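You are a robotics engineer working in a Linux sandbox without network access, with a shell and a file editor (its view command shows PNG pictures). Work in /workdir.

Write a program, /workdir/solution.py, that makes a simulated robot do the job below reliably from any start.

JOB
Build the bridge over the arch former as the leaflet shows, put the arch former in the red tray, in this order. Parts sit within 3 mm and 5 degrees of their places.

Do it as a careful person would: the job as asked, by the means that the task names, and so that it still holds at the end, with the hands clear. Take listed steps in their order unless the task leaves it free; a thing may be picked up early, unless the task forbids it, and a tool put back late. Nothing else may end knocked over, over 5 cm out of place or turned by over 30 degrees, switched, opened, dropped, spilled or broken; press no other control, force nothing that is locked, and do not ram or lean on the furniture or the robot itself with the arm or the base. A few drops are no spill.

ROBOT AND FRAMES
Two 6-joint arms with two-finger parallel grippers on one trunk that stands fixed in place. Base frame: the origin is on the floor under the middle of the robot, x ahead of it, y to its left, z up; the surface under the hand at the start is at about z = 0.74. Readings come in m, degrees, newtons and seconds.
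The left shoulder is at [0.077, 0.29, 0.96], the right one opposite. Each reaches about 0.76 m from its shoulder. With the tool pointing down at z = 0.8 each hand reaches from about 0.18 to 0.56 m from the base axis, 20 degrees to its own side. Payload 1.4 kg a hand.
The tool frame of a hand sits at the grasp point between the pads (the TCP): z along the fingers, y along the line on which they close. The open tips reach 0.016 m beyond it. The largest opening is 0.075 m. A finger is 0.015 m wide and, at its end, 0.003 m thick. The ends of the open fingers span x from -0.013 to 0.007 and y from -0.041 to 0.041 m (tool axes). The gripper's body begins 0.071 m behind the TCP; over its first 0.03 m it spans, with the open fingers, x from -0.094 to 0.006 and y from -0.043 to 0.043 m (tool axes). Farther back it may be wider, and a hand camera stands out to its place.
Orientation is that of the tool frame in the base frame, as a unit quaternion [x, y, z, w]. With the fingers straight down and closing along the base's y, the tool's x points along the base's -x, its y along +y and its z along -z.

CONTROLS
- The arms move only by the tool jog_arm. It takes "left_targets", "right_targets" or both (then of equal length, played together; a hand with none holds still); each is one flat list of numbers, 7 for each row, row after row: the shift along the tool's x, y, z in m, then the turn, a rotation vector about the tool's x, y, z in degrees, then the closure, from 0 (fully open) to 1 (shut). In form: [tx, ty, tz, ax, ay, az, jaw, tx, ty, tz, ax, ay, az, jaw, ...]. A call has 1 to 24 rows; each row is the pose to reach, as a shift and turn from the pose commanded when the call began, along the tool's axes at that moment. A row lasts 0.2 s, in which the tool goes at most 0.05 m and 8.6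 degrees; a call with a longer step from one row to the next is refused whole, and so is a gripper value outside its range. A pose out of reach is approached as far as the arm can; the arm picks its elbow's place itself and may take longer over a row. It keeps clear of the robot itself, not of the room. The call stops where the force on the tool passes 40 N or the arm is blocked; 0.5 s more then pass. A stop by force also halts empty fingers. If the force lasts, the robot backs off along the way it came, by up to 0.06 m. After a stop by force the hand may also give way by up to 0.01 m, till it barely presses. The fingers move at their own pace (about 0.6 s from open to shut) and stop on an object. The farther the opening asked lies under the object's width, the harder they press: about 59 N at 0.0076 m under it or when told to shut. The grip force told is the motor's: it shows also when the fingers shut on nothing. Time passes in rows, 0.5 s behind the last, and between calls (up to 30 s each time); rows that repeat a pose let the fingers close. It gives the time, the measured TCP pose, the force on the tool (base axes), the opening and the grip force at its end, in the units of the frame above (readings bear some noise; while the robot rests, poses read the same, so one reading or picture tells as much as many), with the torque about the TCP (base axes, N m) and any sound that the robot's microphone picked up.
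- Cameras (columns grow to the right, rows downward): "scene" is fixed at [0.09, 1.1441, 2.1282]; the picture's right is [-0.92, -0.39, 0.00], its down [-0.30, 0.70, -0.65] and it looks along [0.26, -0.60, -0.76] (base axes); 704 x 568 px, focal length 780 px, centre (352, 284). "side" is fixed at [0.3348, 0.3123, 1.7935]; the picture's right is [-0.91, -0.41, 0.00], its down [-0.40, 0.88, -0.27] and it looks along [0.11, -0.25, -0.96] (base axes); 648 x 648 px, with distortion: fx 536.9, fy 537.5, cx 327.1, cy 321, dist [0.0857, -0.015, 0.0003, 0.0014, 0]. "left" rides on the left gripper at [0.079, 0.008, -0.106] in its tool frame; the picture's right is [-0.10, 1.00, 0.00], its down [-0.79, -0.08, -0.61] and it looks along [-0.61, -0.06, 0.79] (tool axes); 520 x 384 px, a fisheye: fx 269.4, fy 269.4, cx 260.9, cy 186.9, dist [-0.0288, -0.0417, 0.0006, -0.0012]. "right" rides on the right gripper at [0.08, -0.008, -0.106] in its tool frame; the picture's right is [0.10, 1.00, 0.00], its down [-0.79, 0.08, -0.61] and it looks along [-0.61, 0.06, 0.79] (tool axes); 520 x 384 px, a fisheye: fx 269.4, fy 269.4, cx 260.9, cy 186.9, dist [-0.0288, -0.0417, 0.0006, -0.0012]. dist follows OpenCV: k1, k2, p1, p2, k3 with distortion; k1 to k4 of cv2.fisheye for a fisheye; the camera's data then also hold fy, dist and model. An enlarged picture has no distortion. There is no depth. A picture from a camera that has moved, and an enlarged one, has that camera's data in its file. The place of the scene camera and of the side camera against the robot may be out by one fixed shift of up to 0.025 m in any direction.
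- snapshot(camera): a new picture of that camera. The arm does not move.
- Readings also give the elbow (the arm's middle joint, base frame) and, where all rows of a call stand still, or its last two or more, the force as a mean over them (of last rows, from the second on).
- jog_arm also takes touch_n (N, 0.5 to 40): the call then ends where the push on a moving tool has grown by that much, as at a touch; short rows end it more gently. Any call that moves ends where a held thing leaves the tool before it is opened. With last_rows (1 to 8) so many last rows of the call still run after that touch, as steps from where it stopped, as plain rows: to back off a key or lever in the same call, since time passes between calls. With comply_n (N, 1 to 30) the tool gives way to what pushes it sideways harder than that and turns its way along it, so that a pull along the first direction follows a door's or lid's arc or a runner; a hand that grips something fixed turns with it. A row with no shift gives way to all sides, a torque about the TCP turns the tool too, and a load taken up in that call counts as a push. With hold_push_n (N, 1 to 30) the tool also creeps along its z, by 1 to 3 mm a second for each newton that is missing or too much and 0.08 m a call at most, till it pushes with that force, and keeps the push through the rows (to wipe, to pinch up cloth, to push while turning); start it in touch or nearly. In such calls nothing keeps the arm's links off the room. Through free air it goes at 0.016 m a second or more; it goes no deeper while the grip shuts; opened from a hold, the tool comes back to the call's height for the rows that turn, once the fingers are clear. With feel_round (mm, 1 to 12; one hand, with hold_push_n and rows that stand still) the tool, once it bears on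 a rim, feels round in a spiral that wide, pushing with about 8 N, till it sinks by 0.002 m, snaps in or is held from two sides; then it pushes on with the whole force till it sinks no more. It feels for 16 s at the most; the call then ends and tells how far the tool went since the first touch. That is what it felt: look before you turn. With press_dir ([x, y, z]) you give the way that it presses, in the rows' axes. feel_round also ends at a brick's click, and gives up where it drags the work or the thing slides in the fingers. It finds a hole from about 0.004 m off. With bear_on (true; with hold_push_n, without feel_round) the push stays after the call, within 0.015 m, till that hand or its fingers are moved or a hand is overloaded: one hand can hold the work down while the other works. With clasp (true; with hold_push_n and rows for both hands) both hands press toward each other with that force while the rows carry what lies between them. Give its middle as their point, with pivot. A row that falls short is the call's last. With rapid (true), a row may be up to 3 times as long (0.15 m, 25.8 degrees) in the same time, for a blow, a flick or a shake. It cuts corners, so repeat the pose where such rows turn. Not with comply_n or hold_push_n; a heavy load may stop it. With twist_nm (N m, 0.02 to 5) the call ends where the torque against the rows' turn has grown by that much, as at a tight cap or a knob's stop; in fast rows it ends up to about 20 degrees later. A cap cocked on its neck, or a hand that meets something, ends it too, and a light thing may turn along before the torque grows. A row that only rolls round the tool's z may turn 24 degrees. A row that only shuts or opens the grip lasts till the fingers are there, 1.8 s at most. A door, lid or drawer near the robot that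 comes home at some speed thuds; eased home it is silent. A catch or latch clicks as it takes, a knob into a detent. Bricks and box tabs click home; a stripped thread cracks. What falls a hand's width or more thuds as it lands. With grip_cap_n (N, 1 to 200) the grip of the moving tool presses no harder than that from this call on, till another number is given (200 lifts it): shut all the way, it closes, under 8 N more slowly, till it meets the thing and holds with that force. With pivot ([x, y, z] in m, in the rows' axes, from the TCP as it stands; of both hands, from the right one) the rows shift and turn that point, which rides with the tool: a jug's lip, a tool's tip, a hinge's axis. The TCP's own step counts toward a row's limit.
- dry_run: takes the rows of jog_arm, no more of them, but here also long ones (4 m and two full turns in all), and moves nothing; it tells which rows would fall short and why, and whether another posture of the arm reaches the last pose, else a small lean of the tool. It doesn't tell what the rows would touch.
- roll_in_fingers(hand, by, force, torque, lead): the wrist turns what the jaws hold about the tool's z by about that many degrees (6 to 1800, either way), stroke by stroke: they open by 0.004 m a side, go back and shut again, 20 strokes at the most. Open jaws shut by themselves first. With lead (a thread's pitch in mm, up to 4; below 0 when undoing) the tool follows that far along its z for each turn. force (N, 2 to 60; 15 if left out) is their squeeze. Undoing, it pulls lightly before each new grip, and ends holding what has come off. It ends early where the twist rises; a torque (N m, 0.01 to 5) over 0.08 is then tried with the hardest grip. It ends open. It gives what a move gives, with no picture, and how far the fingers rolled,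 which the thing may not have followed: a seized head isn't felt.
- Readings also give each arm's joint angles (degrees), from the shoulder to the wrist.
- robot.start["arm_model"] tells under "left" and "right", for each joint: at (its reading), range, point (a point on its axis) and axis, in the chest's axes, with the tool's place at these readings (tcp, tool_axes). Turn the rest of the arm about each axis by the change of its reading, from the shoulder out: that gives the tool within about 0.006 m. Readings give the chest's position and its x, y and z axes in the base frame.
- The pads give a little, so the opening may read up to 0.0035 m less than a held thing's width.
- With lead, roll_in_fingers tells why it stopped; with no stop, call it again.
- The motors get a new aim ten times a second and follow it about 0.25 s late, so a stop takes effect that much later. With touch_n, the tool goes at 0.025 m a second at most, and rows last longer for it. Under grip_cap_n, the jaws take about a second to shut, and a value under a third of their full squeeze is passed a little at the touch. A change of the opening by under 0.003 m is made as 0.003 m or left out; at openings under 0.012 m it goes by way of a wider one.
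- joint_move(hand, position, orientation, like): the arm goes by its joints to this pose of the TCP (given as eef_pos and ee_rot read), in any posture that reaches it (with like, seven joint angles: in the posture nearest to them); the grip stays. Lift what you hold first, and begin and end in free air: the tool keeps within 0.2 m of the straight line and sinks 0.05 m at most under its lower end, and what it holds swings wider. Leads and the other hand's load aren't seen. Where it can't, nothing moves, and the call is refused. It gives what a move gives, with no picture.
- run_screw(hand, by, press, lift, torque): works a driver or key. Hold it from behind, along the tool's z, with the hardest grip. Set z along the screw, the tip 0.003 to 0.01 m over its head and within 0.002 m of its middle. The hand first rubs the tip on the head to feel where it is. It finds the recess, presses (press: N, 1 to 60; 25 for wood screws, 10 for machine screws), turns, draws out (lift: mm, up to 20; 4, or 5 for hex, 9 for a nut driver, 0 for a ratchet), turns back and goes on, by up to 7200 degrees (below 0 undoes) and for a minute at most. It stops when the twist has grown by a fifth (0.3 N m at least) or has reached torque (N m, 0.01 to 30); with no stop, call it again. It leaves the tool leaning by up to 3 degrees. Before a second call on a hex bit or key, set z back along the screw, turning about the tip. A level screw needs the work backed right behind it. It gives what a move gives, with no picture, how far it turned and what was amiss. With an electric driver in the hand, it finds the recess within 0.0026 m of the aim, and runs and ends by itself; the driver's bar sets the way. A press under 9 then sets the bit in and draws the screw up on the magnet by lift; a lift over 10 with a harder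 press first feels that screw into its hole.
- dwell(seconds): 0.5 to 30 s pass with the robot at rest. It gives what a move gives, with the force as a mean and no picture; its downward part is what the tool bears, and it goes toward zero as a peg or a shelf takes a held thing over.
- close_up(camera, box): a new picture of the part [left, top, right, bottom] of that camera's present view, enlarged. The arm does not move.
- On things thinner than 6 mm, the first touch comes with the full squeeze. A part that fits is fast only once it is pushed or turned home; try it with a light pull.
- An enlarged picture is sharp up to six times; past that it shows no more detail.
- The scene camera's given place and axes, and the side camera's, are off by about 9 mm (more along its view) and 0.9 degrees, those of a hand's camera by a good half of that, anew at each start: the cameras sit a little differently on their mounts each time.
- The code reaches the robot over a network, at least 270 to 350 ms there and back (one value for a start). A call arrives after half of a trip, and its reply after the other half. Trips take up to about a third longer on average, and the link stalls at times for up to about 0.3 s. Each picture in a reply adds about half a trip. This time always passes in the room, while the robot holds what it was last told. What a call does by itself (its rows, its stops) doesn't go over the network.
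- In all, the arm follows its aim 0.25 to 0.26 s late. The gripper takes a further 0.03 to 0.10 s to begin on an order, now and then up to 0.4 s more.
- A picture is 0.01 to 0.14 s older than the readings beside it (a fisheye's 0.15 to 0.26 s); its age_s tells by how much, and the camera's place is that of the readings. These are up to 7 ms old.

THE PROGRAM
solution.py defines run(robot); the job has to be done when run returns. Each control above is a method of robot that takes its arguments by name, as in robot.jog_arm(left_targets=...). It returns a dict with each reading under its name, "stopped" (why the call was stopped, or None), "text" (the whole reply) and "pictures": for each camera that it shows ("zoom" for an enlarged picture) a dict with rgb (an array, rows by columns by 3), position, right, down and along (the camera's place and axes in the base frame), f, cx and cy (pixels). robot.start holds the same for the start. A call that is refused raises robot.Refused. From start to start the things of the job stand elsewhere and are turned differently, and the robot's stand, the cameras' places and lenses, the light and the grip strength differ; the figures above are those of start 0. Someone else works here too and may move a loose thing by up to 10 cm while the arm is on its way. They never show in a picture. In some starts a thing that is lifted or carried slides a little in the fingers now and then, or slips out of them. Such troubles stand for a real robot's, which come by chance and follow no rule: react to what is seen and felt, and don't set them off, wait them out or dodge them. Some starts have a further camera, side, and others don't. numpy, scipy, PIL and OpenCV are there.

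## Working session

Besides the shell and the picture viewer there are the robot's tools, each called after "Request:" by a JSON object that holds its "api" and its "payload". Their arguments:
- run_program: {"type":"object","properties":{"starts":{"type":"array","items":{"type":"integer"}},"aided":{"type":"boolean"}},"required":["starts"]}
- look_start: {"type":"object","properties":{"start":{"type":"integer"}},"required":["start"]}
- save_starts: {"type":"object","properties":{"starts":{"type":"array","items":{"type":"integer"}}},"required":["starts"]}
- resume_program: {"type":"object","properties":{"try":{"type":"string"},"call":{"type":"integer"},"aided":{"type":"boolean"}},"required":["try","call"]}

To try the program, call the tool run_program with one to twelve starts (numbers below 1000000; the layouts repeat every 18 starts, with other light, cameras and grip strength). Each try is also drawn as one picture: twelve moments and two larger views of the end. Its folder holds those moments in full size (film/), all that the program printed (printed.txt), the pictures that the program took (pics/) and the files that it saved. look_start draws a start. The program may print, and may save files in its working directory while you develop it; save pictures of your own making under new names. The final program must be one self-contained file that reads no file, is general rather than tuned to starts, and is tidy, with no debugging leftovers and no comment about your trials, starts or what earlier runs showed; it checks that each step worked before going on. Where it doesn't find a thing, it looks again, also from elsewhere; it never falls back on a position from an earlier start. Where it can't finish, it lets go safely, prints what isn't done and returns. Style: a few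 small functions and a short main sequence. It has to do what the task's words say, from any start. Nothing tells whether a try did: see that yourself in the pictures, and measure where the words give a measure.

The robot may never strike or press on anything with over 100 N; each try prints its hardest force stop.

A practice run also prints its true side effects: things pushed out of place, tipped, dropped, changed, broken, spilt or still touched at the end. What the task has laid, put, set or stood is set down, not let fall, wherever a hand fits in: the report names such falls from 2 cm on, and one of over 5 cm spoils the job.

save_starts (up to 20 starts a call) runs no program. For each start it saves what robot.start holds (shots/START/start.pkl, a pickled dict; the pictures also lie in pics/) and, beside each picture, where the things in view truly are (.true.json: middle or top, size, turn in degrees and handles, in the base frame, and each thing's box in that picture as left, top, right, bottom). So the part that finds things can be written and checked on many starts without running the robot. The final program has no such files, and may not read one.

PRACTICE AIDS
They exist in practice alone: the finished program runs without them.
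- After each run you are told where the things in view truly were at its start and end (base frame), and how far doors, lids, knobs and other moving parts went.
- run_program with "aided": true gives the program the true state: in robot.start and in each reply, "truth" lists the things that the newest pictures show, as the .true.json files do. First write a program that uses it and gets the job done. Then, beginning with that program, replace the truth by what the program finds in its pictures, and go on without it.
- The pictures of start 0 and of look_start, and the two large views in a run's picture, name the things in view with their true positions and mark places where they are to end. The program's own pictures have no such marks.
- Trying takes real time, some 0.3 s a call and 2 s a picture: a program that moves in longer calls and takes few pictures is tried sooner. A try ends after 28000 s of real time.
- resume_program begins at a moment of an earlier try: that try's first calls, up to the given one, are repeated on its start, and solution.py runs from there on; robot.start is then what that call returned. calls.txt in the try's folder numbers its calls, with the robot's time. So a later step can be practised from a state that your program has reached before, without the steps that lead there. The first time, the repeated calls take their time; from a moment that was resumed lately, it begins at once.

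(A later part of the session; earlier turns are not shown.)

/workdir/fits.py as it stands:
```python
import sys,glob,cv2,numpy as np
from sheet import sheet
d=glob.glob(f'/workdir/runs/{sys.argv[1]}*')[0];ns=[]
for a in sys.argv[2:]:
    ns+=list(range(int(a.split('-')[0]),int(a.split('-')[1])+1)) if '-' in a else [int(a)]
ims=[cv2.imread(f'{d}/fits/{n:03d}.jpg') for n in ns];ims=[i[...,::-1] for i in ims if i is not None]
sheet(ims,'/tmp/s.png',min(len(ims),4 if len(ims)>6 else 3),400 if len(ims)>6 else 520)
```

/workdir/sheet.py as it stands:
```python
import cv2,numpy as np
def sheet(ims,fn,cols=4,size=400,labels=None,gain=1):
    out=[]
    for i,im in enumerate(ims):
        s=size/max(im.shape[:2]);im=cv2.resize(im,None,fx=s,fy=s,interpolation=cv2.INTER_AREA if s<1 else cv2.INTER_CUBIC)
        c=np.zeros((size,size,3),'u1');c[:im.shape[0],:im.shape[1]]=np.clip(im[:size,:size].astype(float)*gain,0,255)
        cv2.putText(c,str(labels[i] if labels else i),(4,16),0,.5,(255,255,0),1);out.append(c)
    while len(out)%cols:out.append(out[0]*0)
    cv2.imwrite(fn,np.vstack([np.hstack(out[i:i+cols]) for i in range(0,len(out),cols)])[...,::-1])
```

```bash
cd /workdir; cat main_run.py exp.py lib.py; cat lg.sh f.sh dr.sh tr.py slips.py
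```

```text
import sys;sys.path.insert(0,'/workdir')
import exp
from exp import *
def run(robot):
    try:
        R=json.load(open('/workdir/resume.json')).get(str(START)) if robot.start.get('time_s',0)>1 else None
        cell=restored(robot,'/workdir/runs/'+R['snap']) if R else started(robot)
        if R:exec(R.get('code',''),exp.__dict__,dict(cell=cell))
        do_job(cell,R['step'] if R else 1)
        trace('END',[label(p) for p in misfits(cell)],f'real {time.time()-exp.spy.t0:.0f} cpu {time.process_time():.0f}')
        for cam in ('scene',):
            exp.spy.snapshot(camera=cam);truth(cell)
    except (Exception,Done): trace('CRASH',traceback.format_exc())
import glob as _g
for _f in sorted(_g.glob('/workdir/src/[a-z]_*.py')): exec(compile(open(_f).read(),_f,'exec'))
import pickle,time,json,os,sys,builtins,traceback
from sheet import sheet
from lib import layout,draw,KIND
np.set_printoptions(precision=2,suppress=True,linewidth=200)
PL={0:(585,50),1:(535,50),2:(535,-200),3:(535,50),4:(535,50),5:(635,0),6:(635,50),7:(635,50),8:(585,-50),9:(485,0),10:(535,0),11:(585,-50),12:(535,0),13:(585,-50),14:(585,-50),15:(585,50),16:(535,100),17:(535,0)}
START=int(os.getcwd().split('start')[-1].split('_')[0]) if 'start' in os.getcwd() else 0
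_log=open('log.txt','w') if 'runs' in os.getcwd() else sys.stdout
LIMIT=1100
class Done(BaseException):pass
def records(d):
    f=open(d+'/rec.pkl','rb')
    while True:
        try:yield pickle.load(f)
        except EOFError:return
class Replay:
    class Refused(Exception):pass
    def __init__(s,run,upto=10**9):
        global START
        s.d=_g.glob(f'/workdir/runs/{run}*')[0];s.it=records(s.d);s.start=next(s.it)[2];s.z=iter(sorted(_g.glob(s.d+'/pics/*zoom.png'),key=lambda f:int(os.path.basename(f).split('_')[0])));s.left=upto
        START=int(s.d.split('start')[-1])
    def __getattr__(s,n):
        def f(**k):
            s.left-=1;m,k0,r=next(s.it,(None,)*3);s.asked=(n,k)
            if m!=n or s.left<0:raise Done(f'{n} asked, {m} recorded')
            if 'zoom' in r['pictures']:r['pictures']['zoom']['rgb']=cv2.imread(next(s.z))[...,::-1]
            return r
        return f
class Spy:
    def __init__(s,robot):s.r=robot;s.start=robot.start;s.last=None;s.Refused=robot.Refused;s.n=0;s.t=0;s.truth=None;s.t0=time.time();s.rec=None if isinstance(robot,Replay) else open('rec.pkl','wb');s.keep('start',{},robot.start)
    def keep(s,n,k,r):
        if s.rec:pickle.dump((n,k,{**r,'pictures':{c:{a:b for a,b in p.items() if a!='rgb'} for c,p in r.get('pictures',{}).items()}}),s.rec);s.rec.flush()
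    def __getattr__(s,n):
        def f(**k):
            s.last=getattr(s.r,n)(**k);s.n+=1;s.keep(n,k,s.last);s.t=s.last.get('time_s',s.t)
            if s.last.get('pictures') and s.last.get('truth'):s.truth=s.last['truth']['things'] if isinstance(s.last['truth'],dict) else s.last['truth']
            if s.n>LIMIT:raise Done('too many calls')
            if s.last['stopped'] or 'out of reach' in s.last['text']:trace('STOP',[l for l in s.last['text'].split('\n') if not l.startswith(('left_','right_','chest'))])
            return s.last
        return f
spy=None;N=[0];LAST={};FITS='fits' if 'runs' in os.getcwd() else '/workdir/runs/replay/fits'
def trace(*a):
    if a[0]=='MOVE':a+=(f'real {time.time()-spy.t0:.0f} cpu {time.process_time():.0f} sim {spy.t:.0f}',)
    builtins.print(f'[{spy.n if spy else 0}]',*a,file=_log,flush=True)
def note(tag,part,fit):
    os.makedirs(FITS,exist_ok=True);N[0]+=1;LAST[N[0]]=fit;LAST.pop(N[0]-12,0)
    im=draw(fit.view,[(fit.shape,fit.T)],fit.blockers);cv2.putText(im,f'{N[0]} {tag} {part.kind} {fit.score:.2f}',(5,im.shape[0]-8),0,.7,(255,255,0),2)
    cv2.imwrite(f'{FITS}/{N[0]:03d}.jpg',im[...,::-1])
    trace(f'   #{N[0]}',tag,part.kind,f'{fit.score:.2f}',fit.count,between(fit.guess,fit.T))
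def label(p):return p.kind[:4]+(str(p.site.rank) if p.site else '')
def keep(cell):
    if 'runs' not in os.getcwd():return
    os.makedirs('snaps',exist_ok=True);P=cell.parts
    A=[{**{k:v for k,v in a.__dict__.items() if k not in('robot','part','lens')},'lens':{k:v for k,v in a.lens.items() if k!='rgb'}} for a in cell.arms]
    pickle.dump((A,cell.plate.T,[(p.kind,p.T,p.site and p.site.rank,p.touch_ups) for p in P]),open(f'snaps/{spy.n}.pkl','wb'))
def restored(robot,f):
    global spy
    A,P,parts=pickle.load(open(f,'rb'));c=Cell.__new__(Cell);c.robot=robot;c.arms=[];c.plate=Part('plate',P);c.parts=[]
    if robot:spy=Spy(robot);spy.n=int(os.path.basename(f)[:-4])
    for d in A:a=Arm.__new__(Arm);a.__dict__.update(d);a.robot=spy;a.part=None;c.arms.append(a)
    for k,T,r,n in parts:p=Part(k,T);p.site=None if r is None else SITES[r];p.touch_ups=n;c.parts.append(p)
    return c
BBOX={'former':(-32.3,0,30.3),'abutment':(0,0,23.8),'stone':(0,0,13.2),'keystone':(0,0,13.2),'pier':(0,0,32.2),'deck':(0,0,9.3),'lamp':(0,0,30.5)}
def truth(cell,things=None):
    things=things or spy.truth
    if not things:return
    P=shift(PL[START%18][0]-5,PL[START%18][1],756);o=[]
    for t in things:
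        if 'centre' not in t or KIND.get(t['name'],'tray')=='tray':continue
        k=KIND[t['name']];d,s=min(((np.array(t['centre'])*1000-apply(P@s.T,np.array(BBOX[k])*MM)*1000,s) for s in SITES if s.kind==k),key=lambda e:np.linalg.norm(e[0]))
        if np.linalg.norm(d)<30:o.append((s.rank,f"{k[0]}{s.rank}({d[0]:.0f},{d[1]:.1f},{d[2]:.1f} y{t['yaw']:.0f} t{t['tilt']:.0f})"))
    trace('TRUTH',*[x for _,x in sorted(o)])
def describe(m):
    T=m.goal@m.grasp
    return f"{m.arm.name} {m.part.kind} w{m.width:.0f} twist {m.twist} from {m.part.T[:2,3]*1000} to {m.goal[:3,3]*1000} last={m.last} tilt {np.degrees(np.arcsin(abs(m.goal[2,0]))):.0f} lean {'u' if T[2,0]>0 else 'd'}{np.degrees(np.arccos(-T[2,2])):.0f}"
def seeded(robot):
    global spy
    spy=Spy(robot);cell=Cell(spy)
    P=shift(*PL[START%18],756)@shift(-5)
    for a in cell.arms:park(cell,a)
    for a in cell.arms:
        for w in(75,45):
            a.grip(w);sh=finger_outline(a.width)
            v=a.look(apply(a.tool,box((-40,6),(-45,45),(-25,16))*MM));v.T=a.mount
            f=Fit(sh,np.eye(4),v,(np.sqrt(a.covariance[15,15])+.3,.5));a.learn_mount(f);trace('finger',round(f.score,2),a.errors[15:])
        a.grip(75)
        for i,(dx,dy,z,lean,yaw,roll) in enumerate([(-130,0,180,15,0,0),(-110,30,160,25,-40,0),(-70,-20,150,20,-60,30),(-110,0,150,40,-20,-15),(-80,60,160,20,70,10)]):
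            for back in range(0,200,10):
                T=P@shift(dx-back,dy*a.side,z)@turn(X,-a.side*roll)@turn(Y,-lean)@turn(Z,-a.side*yaw)@DOWN
                if a.room(T)>8:break
            a.follow([a.joints(T)])
            v=a.look(apply(P,box((-95,45),(-150,150),[0])*MM))
            f=Fit(SHAPES['plate'],P,v,(20,4) if i==0 else (6,1.5),a.blockers());trace('plate',round(f.score,2),f.count,between(P,f.T))
            if f.score>.5:a.learn_landmark(P,f)
        trace(a.errors);park(cell,a)
    cell.plate=Part('plate',P);cell.parts=[Part(k,T) for k,T,_ in layout(START)]
    return cell
def started(robot):
    global spy
    spy=Spy(robot);cell=Cell(spy)
    persevere(cell,get_bearings)
    b=np.mean([a.errors[:3] for a in cell.arms],0);b[2]=0;L=layout(START);o=[]
    for p in cell.parts:
        d,g=min((apart(T@S,moved(p.T,-b)) for k,T,_ in L if k==p.kind for S in symmetries(k)),key=lambda e:e[0]+e[1]);o.append(f'{p.kind[:4]} {d:.0f}/{g:.0f}')
    trace('SURVEY plate',(cell.plate.T[:2,3]/MM-b[:2]).round(),'trim',*[a.trim(a.errors).round() for a in cell.arms],*o)
    pickle.dump(([a.errors for a in cell.arms],cell.plate.T,[(p.kind,p.T) for p in cell.parts]),open(f'/workdir/cells/{START%18}.pkl','wb'))
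    return cell
# dev: loads the src modules into this namespace
import glob as _g
for _f in sorted(_g.glob('/workdir/src/[a-z]_*.py')): exec(compile(open(_f).read(),_f,'exec'))
import pickle,time,json,os,sys
from sheet import sheet
np.set_printoptions(precision=2,suppress=True,linewidth=200)
def draw(v,items,blockers=(),gain=1.3):
    im=np.clip(v.image*gain,0,255).astype('u1')
    for sh,T in items:
        for p in edge_points(sh,T,v,list(blockers),6)[0]:cv2.circle(im,(int(round(p[0]*8)),int(round(p[1]*8))),7,(0,255,255),-1,cv2.LINE_AA,3)
    return im
KIND={'abutment block':'abutment','arch stone':'stone','keystone':'keystone','bridge pier':'pier','road deck':'deck','model lamp post':'lamp','arch former':'former','red tray':'tray'}
def true_T(t):
    k=KIND[t['name']];c=np.array(t['centre'])
    if k=='former': return pose([c[0],c[1],c[2]-.0305])@turn(Z,t['yaw']+90)@shift(32)
    return pose([c[0],c[1],t['foot_top_z'][0]])@turn(Z,t['yaw']-(0 if k=='tray' else 90))
def layout(s):
    T={}
    for f in _g.glob(f'/workdir/shots/{s%18}/pics/*.true.json'):
        for t in json.load(open(f))['things']:
            if 'centre' in t: T[(t['name'],tuple(t['centre']))]=t
    return [(KIND[k[0]],true_T(T[k]),T[k]) for k in sorted(T)]
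#!/bin/bash
# lg.sh RUN [pattern]: log without chatter
awk '/MOVE/{p=1} p' /workdir/runs/$1*/log.txt | grep -v -e restless -e '\^\^' -e '~~' | grep -E "${2:-.}" | sed -E 's/ +/ /g'
#!/bin/bash
# f.sh RUN from to [regex]
cd /workdir; ./lg.sh $1 | awk -v a=$2 -v b=$3 '{n=substr($1,2,length($1)-2)+0} n>=a&&n<=b' | grep -v -e LAG -e found -e runner -e settle | sed -E 's/ y-?9[01] t[0-9]+\)/)/g; s/ real .*//' | grep -E "${4:-.}" | cut -c1-${W:-135}
#!/bin/bash
# dr.sh RUN : compact pull log
for d in runs/$1*; do echo "== $d"; sed -n '/STEP 3/,$p' $d/log.txt | python3 -c "
import sys,re
o=''
for l in sys.stdin:
    if 'REST' in l:print(l.strip()[:70])
    elif 'DRAW' in l:v=re.findall(r'-?\d+\.?\d*',l[l.index('DRAW'):]);o=f'{float(v[0]):.0f}/{float(v[1]):.1f} lag {float(v[6]):.1f}'
    elif 'TRUTH' in l and o:
        t={m[0]:m[1].split(',') for m in re.findall(r' [a-z](\d+)\(([^ ]+)',l)}
        print('  ',o,'y',t.get('0',['','?'])[1],'|',*[t.get(k,['?'])[0] for k in('3','5','7','9','8','6','4')]);o=''
    elif re.search('FUSED|PUSH|TROUBLE|LOST|STOP|END|CRASH',l):print(l.strip()[:150])
    if 'TRUTH' in l:last=l
print(re.sub(r' y-?\d+ t\d+','',last).strip())
"; done
import sys;sys.path.insert(0,'/workdir')
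import exp
from exp import *
import glob
d=glob.glob(f'/workdir/runs/{sys.argv[1]}*')[0];exp.START=int(d.split('start')[-1]);a,b=map(int,sys.argv[2:4])
class S:n=0
exp.spy=S
for i,(n,k,r) in enumerate(records(d)):
    if a<=i<=b and r.get('pictures') and r.get('truth'):
        S.n=i;truth(None,r['truth']['things'] if isinstance(r['truth'],dict) else r['truth'])
import sys;sys.path.insert(0,'/workdir')
from exp import *
import glob
for d in sorted(sum((glob.glob(f'/workdir/runs/{r}*') for r in sys.argv[1:]),[])):
    R=list(records(d));shut=None
    for i,(n,k,r) in enumerate(R):
        if n=='jog_arm':
            h='left' if 'left_targets' in k else 'right';rows=np.reshape(k[h+'_targets'],(-1,7))
            if len(rows)==1 and rows[0,6]==1:shut=(i,r['time_s'],np.array(r[h+'_eef_pos'])*1000,r[h+'_grip_width']*1000)
            if r['stopped'] and 'left the tool' in r['stopped']:
                p=np.array(r[h+'_eef_pos'])*1000
                st=np.linalg.norm(np.diff(np.vstack([[0,0,0],rows[:,:3]]),axis=0),axis=1)*1000
                print(d[-3:],i,h,'shut at',shut[0],shut[2].round(),f'w{shut[3]:.0f} dt {r["time_s"]-shut[1]:.1f}','now',p.round(),r['stopped'][11:17],'steps',st.round().astype(int)[:12])
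                L=r.get('truth');
```

```bash
cd /workdir; export OMP_NUM_THREADS=1 OPENBLAS_NUM_THREADS=1; ./lg.sh 032_start122 'MOVE|TROUBLE|LOST|STOP|STEP|REPICK|PUSH' | cut -c1-200 | head -50; echo; python3 slips.py 032 2>&1 | cut -c1-200
```

```text
[64] MOVE right former w40 twist 0 from [518.52 -18.28] to [581.08 -56.06 756. ] last=True tilt 0 lean d54 real 227 cpu 30 sim 131
[86] MOVE right abutment w44 twist 0 from [ 359.87 -527.11] to [337.08 75.94 740. ] last=False tilt 0 lean d0 real 316 cpu 33 sim 198
[101] MOVE left abutment w44 twist 0 from [337.08 75.94] to [581.05 43.44 751.15] last=True tilt 3 lean u24 real 395 cpu 37 sim 241
[104] MOVE right abutment w44 twist 0 from [ 428.23 -390.54] to [433.08 75.94 740. ] last=False tilt 0 lean d18 real 416 cpu 40 sim 252
[117] MOVE left abutment w44 twist 0 from [433.08 75.94] to [581.05 43.44 751.15] last=True tilt 3 lean u24 real 480 cpu 46 sim 295
[147] MOVE left abutment w65 twist 0 from [332.92 76.43] to [336.01 274.87 762. ] last=False tilt 90 lean u42 real 600 cpu 53 sim 361
[150] MOVE right abutment w44 twist 0 from [338.61 73.24] to [ 581. -155.56 751.92] last=True tilt 5 lean d5 real 615 cpu 55 sim 373
[162] STOP ['time_s: 410.7', "right joints allow a turn about the tool's z of: [10.0, -20.0]", 'stops so far: 1, the hardest at 45 N', 'stopped in row 8 (right hand): the force on the tool passed its 
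[162] TROUBLE the right arm did not get there: stopped in row 8 (right hand): the force on the tool passed its limit at 45 N (the readings are from after the stop); the commanded pose is now the measu
[181] LOST form0
[200] MOVE right former w40 twist 0 from [ 589.44 -136.8 ] to [581.08 -56.06 756. ] last=True tilt 0 lean d54 real 841 cpu 83 sim 514
[203] TROUBLE the former is not where it was seen
[229] MOVE right former w22 twist 0 from [ 579.66 -122.99] to [581.08 -56.06 756. ] last=True tilt 0 lean d24 real 950 cpu 105 sim 595
[247] MOVE right abutment w44 twist 0 from [ 436.41 -119.64] to [ 581.05 -155.56 751.15] last=True tilt 3 lean u7 real 1022 cpu 108 sim 649
[270] MOVE right stone w44 twist 0 from [479.85 146.81] to [ 581.07 -115.28 787.19] last=True tilt 2 lean u18 real 1114 cpu 113 sim 704
[294] MOVE left stone w44 twist 0 from [534.99 254.86] to [581.08 3.16 786.43] last=True tilt 0 lean u36 real 1192 cpu 116 sim 753
[320] MOVE left stone w44 twist 0 from [442.65 275.52] to [405.08 87.94 740. ] last=False tilt 0 lean d0 real 1283 cpu 120 sim 803
[333] MOVE right stone w44 twist 0 from [405.08 87.94] to [581.07 -99.09 803.39] last=True tilt 2 lean u24 real 1337 cpu 123 sim 838
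[357] MOVE left stone w44 twist 0 from [468.35 395.97] to [581.08 -13.04 802.62] last=True tilt 0 lean d54 real 1431 cpu 127 sim 891
[378] MOVE left stone w44 twist 0 from [624.34 215.87] to [409.08 107.94 740. ] last=False tilt 0 lean d30 real 1510 cpu 132 sim 942
[390] MOVE right stone w44 twist 0 from [409.08 107.94] to [581.03 -78.68 814.55] last=True tilt 4 lean d42 real 1560 cpu 133 sim 974
[422] PUSH ston7 [2.62 0. 0. 0. 0. 0. ] [-1. -0. -0.] right 20 -90 10.0
[434] MOVE left stone w44 twist 0 from [605.47 134.85] to [580.87 -33.44 816.08] last=True tilt 8 lean d43 real 1711 cpu 142 sim 1070
[454] MOVE right keystone w44 twist 0 from [330.11 151.07] to [580.6 -56.06 821.17] last=True tilt 12 lean d27 real 1792 cpu 145 sim 1120
[504] STEP 2
[504] MOVE right pier w26 twist 0 from [ 460.42 -264.88] to [581.08 61.34 789.4 ] last=True tilt 0 lean d48 real 1999 cpu 161 sim 1237
[525] MOVE right pier w26 twist 0 from [ 367.01 -305.42] to [ 581.08 -173.46 789.4 ] last=True tilt 0 lean d18 real 2076 cpu 164 sim 1281
[544] MOVE right deck w50 twist 0 from [ 365.03 -106.73] to [581.03 -56.06 846.33] last=True tilt 4 lean u30 real 2156 cpu 167 sim 1324
[572] LOST deck12
[619] TROUBLE not found: deck
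[640] LOST form0
[659] TROUBLE the bridge does not show where it stood
[757] TROUBLE not found: deck, former
[840] TROUBLE not found: deck, former
[929] TROUBLE not found: deck, former
[1026] TROUBLE not found: deck, former
```

```bash
cd /workdir; ./lg.sh 032_start131 'MOVE|TROUBLE|LOST|STOP|STEP|REPICK|PUSH' | sed 's/ real.*//' | cut -c1-170 | tail -32; echo;  ./lg.sh 032_start133 'MOVE|TROUBLE|LOST|STOP|STEP|REPICK|PUSH' | sed 's/ real.*//'| cut -c1-170 | tail -32
```

```text
[108] MOVE right abutment w44 twist 0 from [ 416.16 -481.33] to [ 400.91 -246.98 740. ] last=False tilt 0 lean d0
[120] MOVE left abutment w44 twist 0 from [ 400.91 -246.98] to [624.64 88.52 753.44] last=True tilt 9 lean d43
[150] MOVE right abutment w44 twist 0 from [ 464.33 -255.57] to [ 368.91 -426.98 740. ] last=False tilt 0 lean d0
[163] MOVE right abutment w44 twist 0 from [ 368.91 -426.98] to [ 623.95 -110.48 756.43] last=True tilt 17 lean d45
[186] MOVE right stone w44 twist 0 from [454.98 3.13] to [623.31 -70.2 794.67] last=True tilt 22 lean u37
[204] MOVE left stone w44 twist 0 from [390.58 412.98] to [624.43 48.24 791. ] last=True tilt 12 lean u38
[231] MOVE left stone w44 twist 0 from [525.74 356.28] to [468.91 -6.98 740. ] last=False tilt 0 lean d0
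[243] MOVE right stone w44 twist 0 from [468.91 -6.98] to [623.59 -54. 810.14] last=True tilt 20 lean d56
[271] REPICK ston5
[271] MOVE left stone w44 twist -18 from [628.53 -54. ] to [624.06 -54. 808.68] last=True tilt 16 lean d56
[278] MOVE left stone w44 twist -18 from [630.93 -63.1 ] to [624.06 -54. 808.68] last=True tilt 16 lean d56
[280] MOVE left stone w44 twist -18 from [626.46 -55.49] to [624.06 -54. 808.68] last=True tilt 16 lean d56
[302] MOVE left stone w44 twist 0 from [485.71 245.42] to [624.43 32.05 807.19] last=True tilt 12 lean d49
[328] MOVE left stone w44 twist 0 from [464.48 169.52] to [623.31 -33.6 821.26] last=True tilt 22 lean d41
[332] MOVE left stone w44 twist 0 from [471.8 165.79] to [623.31 -33.6 821.26] last=True tilt 22 lean d41
[354] MOVE left stone w31 twist 0 from [608.72 317.28] to [624.91 14.73 822.53] last=True tilt 0 lean d35
[373] MOVE left keystone w31 twist 0 from [625. 253.59] to [624.91 -10.98 828.6 ] last=True tilt 0 lean d48
[400] PUSH keys9 [ 1.28 -0.46 2.65 0.15 -1.05 0.16] [-0. -0. -1.] left 40 30 4.5
[422] STEP 2
[422] MOVE left pier w26 twist 0 from [ 489.17 -178.17] to [624.91 106.42 789.4 ] last=True tilt 0 lean d36
[442] MOVE right pier w26 twist 0 from [ 445.81 -394.01] to [ 624.91 -128.38 789.4 ] last=True tilt 0 lean d42
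[461] MOVE left deck w50 twist 0 from [386.01 -17.88] to [624.26 -10.98 850.12] last=True tilt 14 lean u38
[468] MOVE left deck w50 twist 0 from [391.41 -22.8 ] to [624.26 -10.98 850.12] last=True tilt 14 lean u38
[494] TROUBLE the bridge does not show where it stood
[511] LOST form0
[520] TROUBLE the bridge does not show where it stood
[537] TROUBLE the bridge does not show where it stood
[556] TROUBLE the bridge does not show where it stood
[574] TROUBLE the bridge does not show where it stood
[591] TROUBLE the bridge does not show where it stood
[609] TROUBLE the bridge does not show where it stood
[626] TROUBLE the bridge does not show where it stood

[64] MOVE right former w40 twist -18 from [ 656.01 -127.25] to [ 541.4 -185.76 740. ] last=False tilt 0 lean d42
[78] MOVE right former w22 twist 0 from [ 541.4 -185.76] to [629.4 30.24 756. ] last=True tilt 0 lean d42
[99] MOVE right abutment w44 twist 0 from [ 439.64 -450.29] to [ 445.4 -185.76 740. ] last=False tilt 0 lean d0
[112] MOVE left abutment w44 twist 0 from [ 445.4 -185.76] to [629.13 129.74 753.44] last=True tilt 9 lean d37
[138] MOVE right abutment w44 twist 0 from [ 418.5 -260.28] to [628.84 -69.26 754.95] last=True tilt 13 lean u27
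[163] MOVE right stone w44 twist 0 from [468.22 57.42] to [628.75 -28.98 791.75] last=True tilt 14 lean u38
[194] REPICK ston3
[194] MOVE right stone w44 twist -12 from [633.37 -28.98] to [629.19 -28.98 789.49] last=True tilt 8 lean d66
[200] MOVE right stone w44 twist -12 from [633.33 -20.53] to [629.19 -28.98 789.49] last=True tilt 8 lean d66
[225] MOVE left stone w44 twist 0 from [555.96 313.47] to [628.92 89.46 791. ] last=True tilt 12 lean u38
[246] MOVE left stone w44 twist 0 from [471.72 259.12] to [477.4 30.24 740. ] last=False tilt 0 lean d0
[258] MOVE right stone w44 twist 0 from [477.4 30.24] to [629.07 -12.78 806.44] last=True tilt 10 lean d66
[282] MOVE left stone w44 twist 0 from [494.98 480.84] to [628.92 73.27 807.19] last=True tilt 12 lean u27
[307] MOVE left stone w44 twist 0 from [388.44 487.12] to [628.33 7.62 819.82] last=True tilt 18 lean d40
[335] MOVE left stone w44 twist 0 from [394.34 232.52] to [628.55 52.86 819.08] last=True tilt 16 lean d34
[355] MOVE left keystone w44 twist 0 from [479.61 337.17] to [628.08 30.24 824.12] last=True tilt 20 lean d31
[394] STEP 2
[394] MOVE left pier w26 twist 0 from [475.51 -79.47] to [629.4 147.64 789.4 ] last=True tilt 0 lean d30
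[414] MOVE right pier w26 twist 0 from [ 364.31 -347.12] to [629.4 -87.16 789.4 ] last=True tilt 0 lean d36
[434] MOVE left deck w50 twist 0 from [393.69 38.86] to [628.75 30.24 850.12] last=True tilt 14 lean u33
[445] TROUBLE the deck sits too far askew in the fingers
[511] MOVE left deck w50 twist 0 from [466.99 77.39] to [628.75 30.24 850.12] last=True tilt 14 lean u33
[520] TROUBLE the deck sits too far askew in the fingers
[581] MOVE left deck w50 twist 0 from [441.76 105.81] to [628.75 30.24 850.12] last=True tilt 14 lean u33
[594] TROUBLE the deck sits too far askew in the fingers
[660] MOVE left deck w50 twist 0 from [463.23 75.65] to [628.75 30.24 850.12] last=True tilt 14 lean u33
[679] MOVE left lamp w14 twist 0 from [ 356.07 -156.24] to [629.4 30.24 853.5 ] last=True tilt 0 lean d42
[699] TROUBLE the bridge does not show where it stood
[712] TROUBLE the bridge does not show where it stood
[718] TROUBLE the bridge does not show where it stood
[725] TROUBLE the bridge does not show where it stood
[731] TROUBLE the bridge does not show where it stood
```

```bash
cd /workdir; W=200 ./f.sh 032_start122 544 575; echo; W=200 ./f.sh 032_start131 461 500
```

```text
[544] #265 bridge plate 0.60 534 [-0.2 0.11 -1.11 -0.49 0.05 0.19]
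[544] #266 built pier 0.79 203 [ 0.32 -0.61 -1.04 0.65 0.41 -0.94]
[544] SITS pier11 [ 0.52 -0.92 -1.05 0.65 0.42 -0.94] 0.79 203
[544] TRUTH f0(-2,1.0,-0.3) a1(0,0.5,0.2) a2(0,-0.5,0.2) s3(0,0.9,-0.2) s4(1,1.1,0.8) s5(1,0.8,-0.3) s6(1,0.2,0.7 y89 t36) s7(1,0.7,-0.6) s8(-1,0.3,-0.6) k9(0,1.0,1.2) p10(0,-0.4,0.4) p11(1,-0.6,0.4 y
[544] MOVE right deck w50 twist 0 from [ 365.03 -106.73] to [581.03 -56.06 846.33] last=True tilt 4 lean u30
[546] #267 lying deck 0.69 469 [ 2.03 2.41 -0.04 0.18 0.17 -0.17]
[549] #268 lying deck 0.65 416 [-0.25 0.09 0.13 0.03 0.1 0.11]
[555] #269 bridge plate 0.70 283 [-0.37 2.14 -0.4 -0.04 0.08 -0.28]
[555] #270 held deck 0.72 329 [ 2.46 -0.88 1.47 0.68 -11.41 0.13]
[555] goal [ -0.65 0. 5.32 -21.94 -0. 178.66] 6.800375379759586
[558] #271 held deck 0.68 364 [-0.02 0.01 -0.24 -0.35 -0.34 0.11]
[558] hover miss [-0.51 2.03 0.22 -0.64 -0.61 0.07]
[560] lag [-0.01 2.33 5.24 0.85 -0.26 0.18]
[562] #272 held deck 0.73 449 [ 0.15 -0.07 -0.09 -0.36 -0.67 -0.02]
[562] end miss [ 0.07 3.43 5.69 0.42 -0.99 0.13] 5.1
[566] #273 bridge plate 0.45 125 [ 0.53 -0.1 -0.16 0.1 0.13 0.03]
[566] #274 built deck 0.33 493 [-0.88 0.04 0.01 0.05 0.01 -0.24]
[566] SITS deck12 None 0.33 493
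[566] #275 built keystone 0.00 0 [0. 0. 0. 0. 0. 0.]
[566] #276 built stone 0.00 0 [0. 0. 0. 0. 0. 0.]
[566] #277 built stone 0.00 0 [0. 0. 0. 0. 0. 0.]
[566] TRUTH f0(-2,1.0,-0.3) a1(0,0.5,0.2) a2(0,-0.5,0.2) s3(0,0.9,-0.2) s4(1,1.1,0.8) s5(1,0.8,-0.3) s6(1,0.2,0.7 y89 t36) s7(1,0.7,-0.6) s8(0,0.3,-0.6) k9(0,1.0,1.2) p10(1,-0.4,0.4) p11(1,0.4,0.4)
[568] #278 bridge plate 0.45 444 [ 1.44 -0.56 -0.62 0.18 0.03 -0.17]
[568] #279 built deck 0.22 573 [ 1.63 -0.11 0.35 0.19 0.09 -0.45]
[568] SITS deck12 None 0.22 573
[568] TRUTH f0(-2,1.0,-0.3) a1(0,0.5,0.2) a2(0,-0.5,0.2) s3(0,0.9,-0.2) s4(1,1.1,0.8) s5(1,0.8,-0.3) s6(1,0.2,0.7 y89 t36) s7(1,0.7,-0.6) s8(0,0.3,-0.6) k9(0,1.0,1.2) p10(1,-0.4,0.4) p11(1,0.4,0.4)
[570] #280 bridge plate 0.45 483 [ 0.9 -0.16 -0.92 0.14 0.04 -0.13]
[570] #281 built deck 0.29 532 [22.17 -6.88 7.79 1.5 -6.18 0.93]
[570] SITS deck12 None 0.29 532
[570] TRUTH f0(-2,1.0,-0.3) a1(0,0.5,0.2) a2(0,-0.5,0.2) s3(0,0.9,-0.2) s4(1,1.1,0.8) s5(1,0.8,-0.3) s6(1,0.2,0.7 y89 t36) s7(1,0.7,-0.6) s8(0,0.3,-0.6) k9(0,1.0,1.2) p10(1,-0.4,0.4) p11(1,0.4,0.4)
[572] #282 bridge plate 0.42 488 [ 0.7 -2.15 -0.46 0.18 0.1 -0.31]
[572] #283 built deck 0.29 615 [ -0.85 2.55 -4.73 4.38 -2.37 -12.19]
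[572] SITS deck12 None 0.29 615
[572] TRUTH f0(-2,1.0,-0.3) a1(0,0.5,0.2) a2(0,-0.5,0.2) s3(0,0.9,-0.2) s4(1,1.1,0.8) s5(1,0.8,-0.3) s6(1,0.2,0.7 y89 t36) s7(1,0.7,-0.6) s8(0,0.3,-0.6) k9(0,1.0,1.2) p10(1,-0.4,0.4) p11(1,0.4,0.4)
[572] LOST deck12

[461] #229 bridge plate 0.61 503 [-0.22 0.43 0.34 -0.32 0.21 0.1 ]
[461] #230 built pier 0.71 179 [ 0.35 -0.11 -1.11 0.68 0.32 -0.17]
[461] SITS pier11 [ 0.51 -0.43 -1.11 0.68 0.32 -0.16] 0.71 179
[461] TRUTH f0(-1,1.0,-0.3) a1(0,0.5,0.2) a2(0,-0.5,0.2) s3(-1,0.9,-0.2) s4(2,1.1,0.8) s5(0,0.8,-0.3) s6(0,1.2,0.7) s7(-1,0.7,0.4) s8(1,1.3,0.4) k9(1,1.0,0.2) p10(-1,-0.4,0.4) p11(0,0.4,0.4)
[461] MOVE left deck w50 twist 0 from [386.01 -17.88] to [624.26 -10.98 850.12] last=True tilt 14 lean u38
[465] #231 lying deck 0.64 531 [ 5.87 -3.13 1.87 0.13 0.29 0.08]
[468] #232 lying deck 0.56 513 [-0.47 -1.79 0.82 0.03 0.02 -0.18]
[468] MOVE left deck w50 twist 0 from [391.41 -22.8 ] to [624.26 -10.98 850.12] last=True tilt 14 lean u38
[470] #233 lying deck 0.63 542 [-0.58 0.26 0.06 -0.08 0.04 -0.03]
[472] #234 lying deck 0.56 515 [ 0.72 -0.04 0.03 -0.05 0.04 0.05]
[477] #235 bridge plate 0.68 373 [ 0.26 1.34 -0.51 -0.01 0.3 -0.07]
[477] #236 held deck 0.61 496 [ 1.61 -0.32 0.24 -0.04 -3.8 0.11]
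[477] goal [ -0.85 0. 6.06 0. -16. 0. ] 3.2699679565302593
[480] #237 held deck 0.69 491 [ 0.64 -0.1 2.5 -0.34 -5.19 -0.17]
[480] hover miss [ 1.95 0.27 1.76 0.31 -5.36 -0.1 ]
[484] lag [-0.33 -1.54 6.13 -0.36 0.08 -0.21]
[485] #238 held deck 0.69 492 [ 0.31 0.51 -0.09 -0.28 -1.29 -0.05]
[485] end miss [-14.49 -0.24 6.08 -0.57 -1.06 -0.29] 5.9
[489] #239 bridge plate 0.60 515 [-1.4 -1.46 0.33 0.08 -0.02 -0.36]
[489] #240 built deck 0.34 730 [-3.15 -2.51 -0.72 -0.13 -2.12 0.76]
[489] SITS deck12 None 0.34 730
[489] #241 built keystone 0.00 0 [0. 0. 0. 0. 0. 0.]
[489] #242 built stone 0.00 0 [0. 0. 0. 0. 0. 0.]
[489] #243 built stone 0.00 0 [0. 0. 0. 0. 0. 0.]
[489] TRUTH f0(-1,1.0,-0.3) a1(0,0.5,0.2) a2(0,-0.5,0.2) s3(-1,0.9,-0.2) s4(2,1.1,0.8) s5(0,0.8,-0.3) s6(0,1.2,0.7) s7(-1,0.7,0.4) s8(1,1.3,0.4) k9(1,1.0,0.2) p10(0,-0.4,0.4) p11(0,0.4,0.4)
[492] #244 bridge plate 0.39 528 [ 0.75 -1.47 -0.81 0.05 -0.04 0. ]
[492] #245 built deck 0.30 560 [ 0.49 0.85 0.22 -2.24 -0.03 2.37]
[492] SITS deck12 None 0.3 560
[492] TRUTH f0(-1,1.0,-0.3) a1(0,0.5,0.2) a2(0,-0.5,0.2) s3(-1,0.9,-0.2) s4(2,1.1,0.8) s5(0,0.8,-0.3) s6(0,1.2,0.7) s7(-1,0.7,0.4) s8(1,1.3,0.4) k9(1,1.0,0.2) p10(0,-0.4,0.4) p11(0,0.4,0.4)
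[494] #246 bridge plate 0.34 521 [ 1.26 -2.26 -0.62 0.08 0.01 -0. ]
[494] TROUBLE the bridge does not show where it stood
```

```bash
cd /workdir; W=200 ./f.sh 032_start133 434 446; echo ...; W=200 ./f.sh 032_start133 511 521;echo ...;  W=200 ./f.sh 032_start133 660 700
```

```text
[434] #208 bridge plate 0.66 553 [ 0.5 -1.48 0.88 0.18 0.09 -0.01]
[434] #209 built pier 0.73 194 [ 0.21 0.55 -0.12 -0.07 0.09 0.23]
[434] SITS pier11 [ 0.26 0.58 -0.12 -0.08 0.09 0.23] 0.73 194
[434] TRUTH f0(-3,1.0,-0.3) a1(0,0.5,0.2) a2(0,-0.5,0.2) s3(2,0.9,-0.2) s4(2,1.1,0.8) s5(2,0.8,-0.3) s6(1,0.2,0.7) s7(2,0.7,-0.6) s8(2,0.3,0.4) k9(2,1.0,2.2) p10(0,-0.4,0.4) p11(0,0.4,0.4)
[434] MOVE left deck w50 twist 0 from [393.69 38.86] to [628.75 30.24 850.12] last=True tilt 14 lean u33
[437] #210 lying deck 0.74 494 [ 3.64 -1.61 -2.15 0.26 0.1 -0.14]
[439] #211 lying deck 0.70 436 [-0.9 -1.97 -0.92 0.02 0.06 -0.21]
[445] #212 bridge plate 0.66 274 [ 1.23 0.43 -0.07 0.11 0.09 -0.1 ]
[445] #213 held deck 0.76 398 [ 1.94 -0.11 2.3 -0.34 -10.65 -0.16]
[445] TROUBLE the deck sits too far askew in the fingers
...
[511] MOVE left deck w50 twist 0 from [466.99 77.39] to [628.75 30.24 850.12] last=True tilt 14 lean u33
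[513] #259 lying deck 0.72 499 [ 0.21 -0.07 -2.41 0.29 0.04 -0.29]
[515] #260 lying deck 0.69 439 [-0.01 -1.33 -1.1 -0.05 0.03 -0.07]
[520] #261 bridge plate 0.64 259 [-0.14 -2.67 -0.33 0.34 -0.05 -0.25]
[520] #262 held deck 0.74 397 [ 1.68 0.15 0.98 -0.26 -9.73 -0.17]
[520] TROUBLE the deck sits too far askew in the fingers
...
[660] MOVE left deck w50 twist 0 from [463.23 75.65] to [628.75 30.24 850.12] last=True tilt 14 lean u33
[662] #351 lying deck 0.69 543 [ 0.29 -0.22 -2.53 -0.1 0.18 -0.22]
[664] #352 lying deck 0.66 487 [ 0.66 0.15 -0.98 0.04 0.12 0.07]
[669] #353 bridge plate 0.60 325 [-0.79 -2.65 -0.74 0.38 -0.16 -0.34]
[669] #354 held deck 0.72 448 [ 1.6 -0.53 2.09 0.11 -8.42 -0.14]
[669] goal [ -1.6 0. 8.24 -34.35 -0. 176.69] 5.802163167279379
[671] #355 held deck 0.75 440 [ 0.15 0.14 0.3 -0.02 -0.97 -0.01]
[671] hover miss [ 2.09 0.88 1.4 0.12 -1.08 0.16]
[675] lag [ 0.74 -1.43 3.26 -0.29 -0.01 -0.19]
[676] #356 held deck 0.76 438 [ 0.06 -0.13 0.12 -0.19 -0.7 -0.08]
[676] end miss [ 0.77 -1.67 3.49 -0.57 -0.66 -0.3 ] 3.1
[679] #357 bridge plate 0.57 600 [ 2.36 -0.77 4.95 -0.45 -5.91 -0.23]
[679] #358 built deck 0.69 564 [-0.86 -2.93 -1.7 0.52 0.4 0.03]
[679] SITS deck12 [-0.96 -2.96 -1.64 0.52 0.4 -0.02] 0.69 564
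[679] #359 built keystone 0.00 0 [0. 0. 0. 0. 0. 0.]
[679] #360 built stone 0.00 0 [0. 0. 0. 0. 0. 0.]
[679] #361 built stone 0.00 0 [0. 0. 0. 0. 0. 0.]
[679] TRUTH f0(-3,1.0,-0.3) a1(0,0.5,0.2) a2(0,-0.5,0.2) s3(2,0.9,-0.2) s4(2,1.1,0.8) s5(2,0.8,-0.3) s6(1,0.2,0.7) s7(2,0.7,-0.6) s8(2,0.3,0.4) k9(2,1.0,2.2) p10(0,-0.4,0.4) p11(0,0.4,0.4) d12(-8,-2.0
[679] MOVE left lamp w14 twist 0 from [ 356.07 -156.24] to [629.4 30.24 853.5 ] last=True tilt 0 lean d42
[682] #362 lying lamp 0.51 217 [ 0.72 -0.19 2.37 0.62 0.16 0.42]
[684] #363 lying lamp 0.51 255 [0.14 0.8 0.79 0.26 0.02 0.46]
[689] #364 bridge plate 0.46 1104 [ 0.82 -1.37 -0.65 0.1 -0.08 -0.03]
[689] #365 held lamp 0.56 117 [ 0.59 -0.13 0.39 0.08 0.11 0. ]
[689] goal [ 0. 0. 0. 0. 0. 67.5] 26.280400201393157
[691] #366 bridge plate 0.39 1318 [ 1.29 -1.04 -1.57 -0.02 -0.15 -0.06]
[691] #367 held lamp 0.52 115 [ 0.25 0.13 -0.22 0.34 -0.08 0.01]
[691] hover miss [0.35 0.55 2.72 0.64 0.04 0.13]
[695] lag [ 4.46 -1.46 10.21 -0.65 -2.48 0.52]
[696] #368 bridge plate 0.63 1362 [-8.17 6.62 6.75 -0.05 0.48 1.76]
[696] #369 held lamp 0.59 111 [-0.23 -0.11 -0.74 -0.21 -0.01 -0.01]
[696] end miss [ 15.58 -10.35 0.86 -0.9 -3.12 -1.38] -0.6
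[699] #370 bridge plate 0.19 832 [ 0.25 -4.05 -4.95 -0.66 -0.09 0.55]
[699] TROUBLE the bridge does not show where it stood
```

```bash
cd /workdir; for d in runs/02[2-9]* runs/03*; do [ -f $d/log.txt ] && grep -E "MOVE .* deck|held deck|end miss" $d/log.txt | awk -v d=$(basename $d) '/MOVE/{p=1; sub(/ real.*/,""); gsub(/ +/," "); print d, $0; next} p&&/held deck/{gsub(/ +/," "); print "      ", $0; p=0}'; done | cut -c1-150
```

```text
022_start91 [685] MOVE left deck w50 twist 0 from [327.25 5.74] to [539.74 23.49 844.8 ] last=True tilt 0 lean u12
022_start91 [690] MOVE left deck w50 twist 0 from [321.45 4.1 ] to [539.74 23.49 844.8 ] last=True tilt 0 lean d24
       [702] #318 held deck 0.69 773 [-0.35 -0.25 -0.45 -0.01 -0.03 0.11]
022_start91 [754] MOVE left deck w50 twist 0 from [543.09 29.01] to [539.74 23.49 844.8 ] last=True tilt 0 lean u24
       [767] #355 held deck 0.84 402 [ 0.57 0.35 0.31 -0.45 1.29 -0.03]
022_start91 [819] MOVE left deck w50 twist 0 from [537.79 23.6 ] to [539.74 23.49 844.8 ] last=True tilt 0 lean u18
       [831] #392 held deck 0.82 422 [ 0.46 -0.72 -0.04 -0.39 0.8 0.02]
022_start91 [850] MOVE left deck w50 twist 0 from [539.38 23.8 ] to [539.74 23.49 844.8 ] last=True tilt 0 lean u18
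       [862] #407 held deck 0.80 422 [ 0.74 -0.53 0.1 -0.31 0.59 0.05]
022_start91 [878] MOVE left deck w50 twist 0 from [538.61 23.67] to [539.74 23.49 844.8 ] last=True tilt 0 lean u18
       [890] #420 held deck 0.75 428 [-0.22 -0.2 0.58 -0.44 0.54 0.24]
022_start91 [939] MOVE left deck w50 twist 0 from [528.89 24.59] to [539.74 23.49 844.8 ] last=True tilt 0 lean u18
       [951] #455 held deck 0.55 432 [-2.84 -1.68 -1.38 -0.06 3.98 0.63]
022_start91 [1011] MOVE left deck w50 twist 0 from [370.63 26.91] to [539.74 23.49 844.8 ] last=True tilt 0 lean u18
022_start91 [1015] MOVE left deck w50 twist 0 from [369.11 25.66] to [539.74 23.49 844.8 ] last=True tilt 0 lean u18
       [1027] #485 held deck 0.65 431 [-0.55 0.16 0.85 1.91 2.61 0.58]
025_start109 [400] MOVE left deck w50 twist 0 from [321.22 6.35] to [536.84 24.2 844.8 ] last=True tilt 0 lean u6
       [415] #201 held deck 0.67 477 [-1.7 1.04 0.15 -0.2 -0.31 0.02]
025_start110 [402] MOVE right deck w50 twist 0 from [ 366.47 -189.87] to [ 521.9 -169.71 844.8 ] last=True tilt 0 lean d0
025_start110 [407] MOVE right deck w50 twist 0 from [ 370.49 -184.31] to [ 521.9 -169.71 844.8 ] last=True tilt 0 lean d0
       [416] #208 held deck 0.71 415 [ 0.36 0. 0.54 0.03 -0.51 0.04]
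025_start111 [386] MOVE left deck w50 twist 0 from [357.99 11.74] to [521.14 34.37 844.8 ] last=True tilt 0 lean u12
       [399] #192 held deck 0.78 441 [ 0.36 -0.67 0.28 -0.14 -0.33 0.07]
025_start111 [411] MOVE left deck w50 twist 0 from [518.58 33.88] to [521.14 34.37 844.8 ] last=True tilt 0 lean u12
       [421] #205 held deck 0.77 445 [ 0.22 -0.04 -0.11 -0.13 -0.45 0.01]
025_start114 [456] MOVE left deck w50 twist 0 from [474.81 92.83] to [630.05 57.56 850.86] last=True tilt 16 lean u34
       [467] #212 held deck 0.76 399 [-2.09 -0.65 0.96 0.04 3.34 0.05]
025_start115 [260] MOVE right deck w50 twist 0 from [395.43 43.15] to [ 454.08 -258.41 740. ] last=False tilt 0 lean d12
       [275] #143 held deck 0.82 730 [-0.08 -0.14 -0.06 -0.09 -0.32 -0.04]
025_start116 [436] MOVE right deck w50 twist 0 from [371.27 -48.26] to [577.23 -40.65 845.57] last=True tilt 2 lean u24
       [448] #211 held deck 0.66 423 [ 0.61 -0.06 0.69 0.01 0.6 0.34]
025_start117 [397] MOVE left deck w50 twist 0 from [291.52 -56.58] to [480.3 -10.59 844.8 ] last=True tilt 0 lean d12
       [406] #212 held deck 0.70 544 [ 0.02 -1.76 0.81 -0.11 -0.19 0.12]
025_start117 [421] MOVE left deck w50 twist 0 from [476.32 -10.06] to [480.3 -10.59 844.8 ] last=True tilt 0 lean d12
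       [431] #225 held deck 0.71 524 [ 0.71 0.09 0.29 0.1 -0.84 -0.06]
025_start117 [442] MOVE left deck w50 twist 0 from [476.74 -10.35] to [480.3 -10.59 844.8 ] last=True tilt 0 lean d12
025_start119 [414] MOVE right deck w50 twist 0 from [379.41 -56.31] to [584.74 -56.65 845.57] last=True tilt 2 lean u30
       [424] #210 held deck 0.66 409 [0.07 0.08 0.36 0.04 0.44 0.43]
025_start119 [520] MOVE right deck w50 twist 0 from [404.2 -57.82] to [584.74 -56.65 845.57] last=True tilt 2 lean u30
       [531] #249 held deck 0.66 410 [ 0.28 -0.6 0.06 0.03 0.51 0.06]
032_start121 [436] MOVE right deck w50 twist 0 from [339.7 -76.25] to [574.18 -43.96 846.33] last=True tilt 4 lean u30
       [448] #227 held deck 0.73 338 [ 3.24 -0.68 1.94 0.28 -11.87 -0.23]
032_start122 [544] MOVE right deck w50 twist 0 from [ 365.03 -106.73] to [581.03 -56.06 846.33] last=True tilt 4 lean u30
       [555] #270 held deck 0.72 329 [ 2.46 -0.88 1.47 0.68 -11.41 0.13]
032_start123 [465] MOVE left deck w50 twist 0 from [345.32 49.3 ] to [576.29 48.3 847.1 ] last=True tilt 6 lean u19
       [476] #237 held deck 0.65 427 [ 0.19 -0.21 0.63 -0.18 -0.38 -0.06]
032_start124 [408] MOVE left deck w50 twist 0 from [310.65 102.72] to [516.39 116.6 844.8 ] last=True tilt 0 lean u6
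       [419] #210 held deck 0.68 473 [ 0.37 0.28 0.65 -0.22 -0.41 -0.07]
032_start126 [442] MOVE right deck w50 twist 0 from [377.25 36.23] to [580.49 58.38 845.57] last=True tilt 2 lean u36
       [452] #210 held deck 0.66 520 [ 2.77 -0.72 2.59 0.81 -8.6 0.59]
032_start128 [383] MOVE right deck w50 twist 0 from [ 366.83 -187.44] to [ 520.28 -172.34 844.8 ] last=True tilt 0 lean d0
       [392] #201 held deck 0.71 551 [ 0.69 0.7 0.62 0.26 -0.18 -0.01]
032_start131 [461] MOVE left deck w50 twist 0 from [386.01 -17.88] to [624.26 -10.98 850.12] last=True tilt 14 lean u38
032_start131 [468] MOVE left deck w50 twist 0 from [391.41 -22.8 ] to [624.26 -10.98 850.12] last=True tilt 14 lean u38
       [477] #236 held deck 0.61 496 [ 1.61 -0.32 0.24 -0.04 -3.8 0.11]
032_start132 [442] MOVE left deck w50 twist 0 from [471.46 91.68] to [627.86 55.63 850.86] last=True tilt 16 lean u34
       [454] #215 held deck 0.71 387 [-1.16 1.11 1.49 0.22 4.24 -0.17]
032_start133 [434] MOVE left deck w50 twist 0 from [393.69 38.86] to [628.75 30.24 850.12] last=True tilt 14 lean u33
       [445] #213 held deck 0.76 398 [ 1.94 -0.11 2.3 -0.34 -10.65 -0.16]
032_start133 [511] MOVE left deck w50 twist 0 from [466.99 77.39] to [628.75 30.24 850.12] last=True tilt 14 lean u33
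       [520] #262 held deck 0.74 397 [ 1.68 0.15 0.98 -0.26 -9.73 -0.17]
032_start133 [581] MOVE left deck w50 twist 0 from [441.76 105.81] to [628.75 30.24 850.12] last=True tilt 14 lean u33
       [594] #305 held deck 0.76 410 [ 2.26 2.25 -0.55 3.18 -10.2 0.32]
032_start133 [660] MOVE left deck w50 twist 0 from [463.23 75.65] to [628.75 30.24 850.12] last=True tilt 14 lean u33
       [669] #354 held deck 0.72 448 [ 1.6 -0.53 2.09 0.11 -8.42 -0.14]
032_start135 [363] MOVE left deck w50 twist 0 from [292.64 -55.24] to [482.56 -8.57 844.8 ] last=True tilt 0 lean d12
       [374] #198 held deck 0.68 476 [ 0.32 0.44 0.26 0.02 -0.16 -0.21]
```

```bash
cd /workdir; export OMP_NUM_THREADS=1 OPENBLAS_NUM_THREADS=1; python3 fits.py 032_start122 267-272 274 279 283
```

```text
(no output)
```

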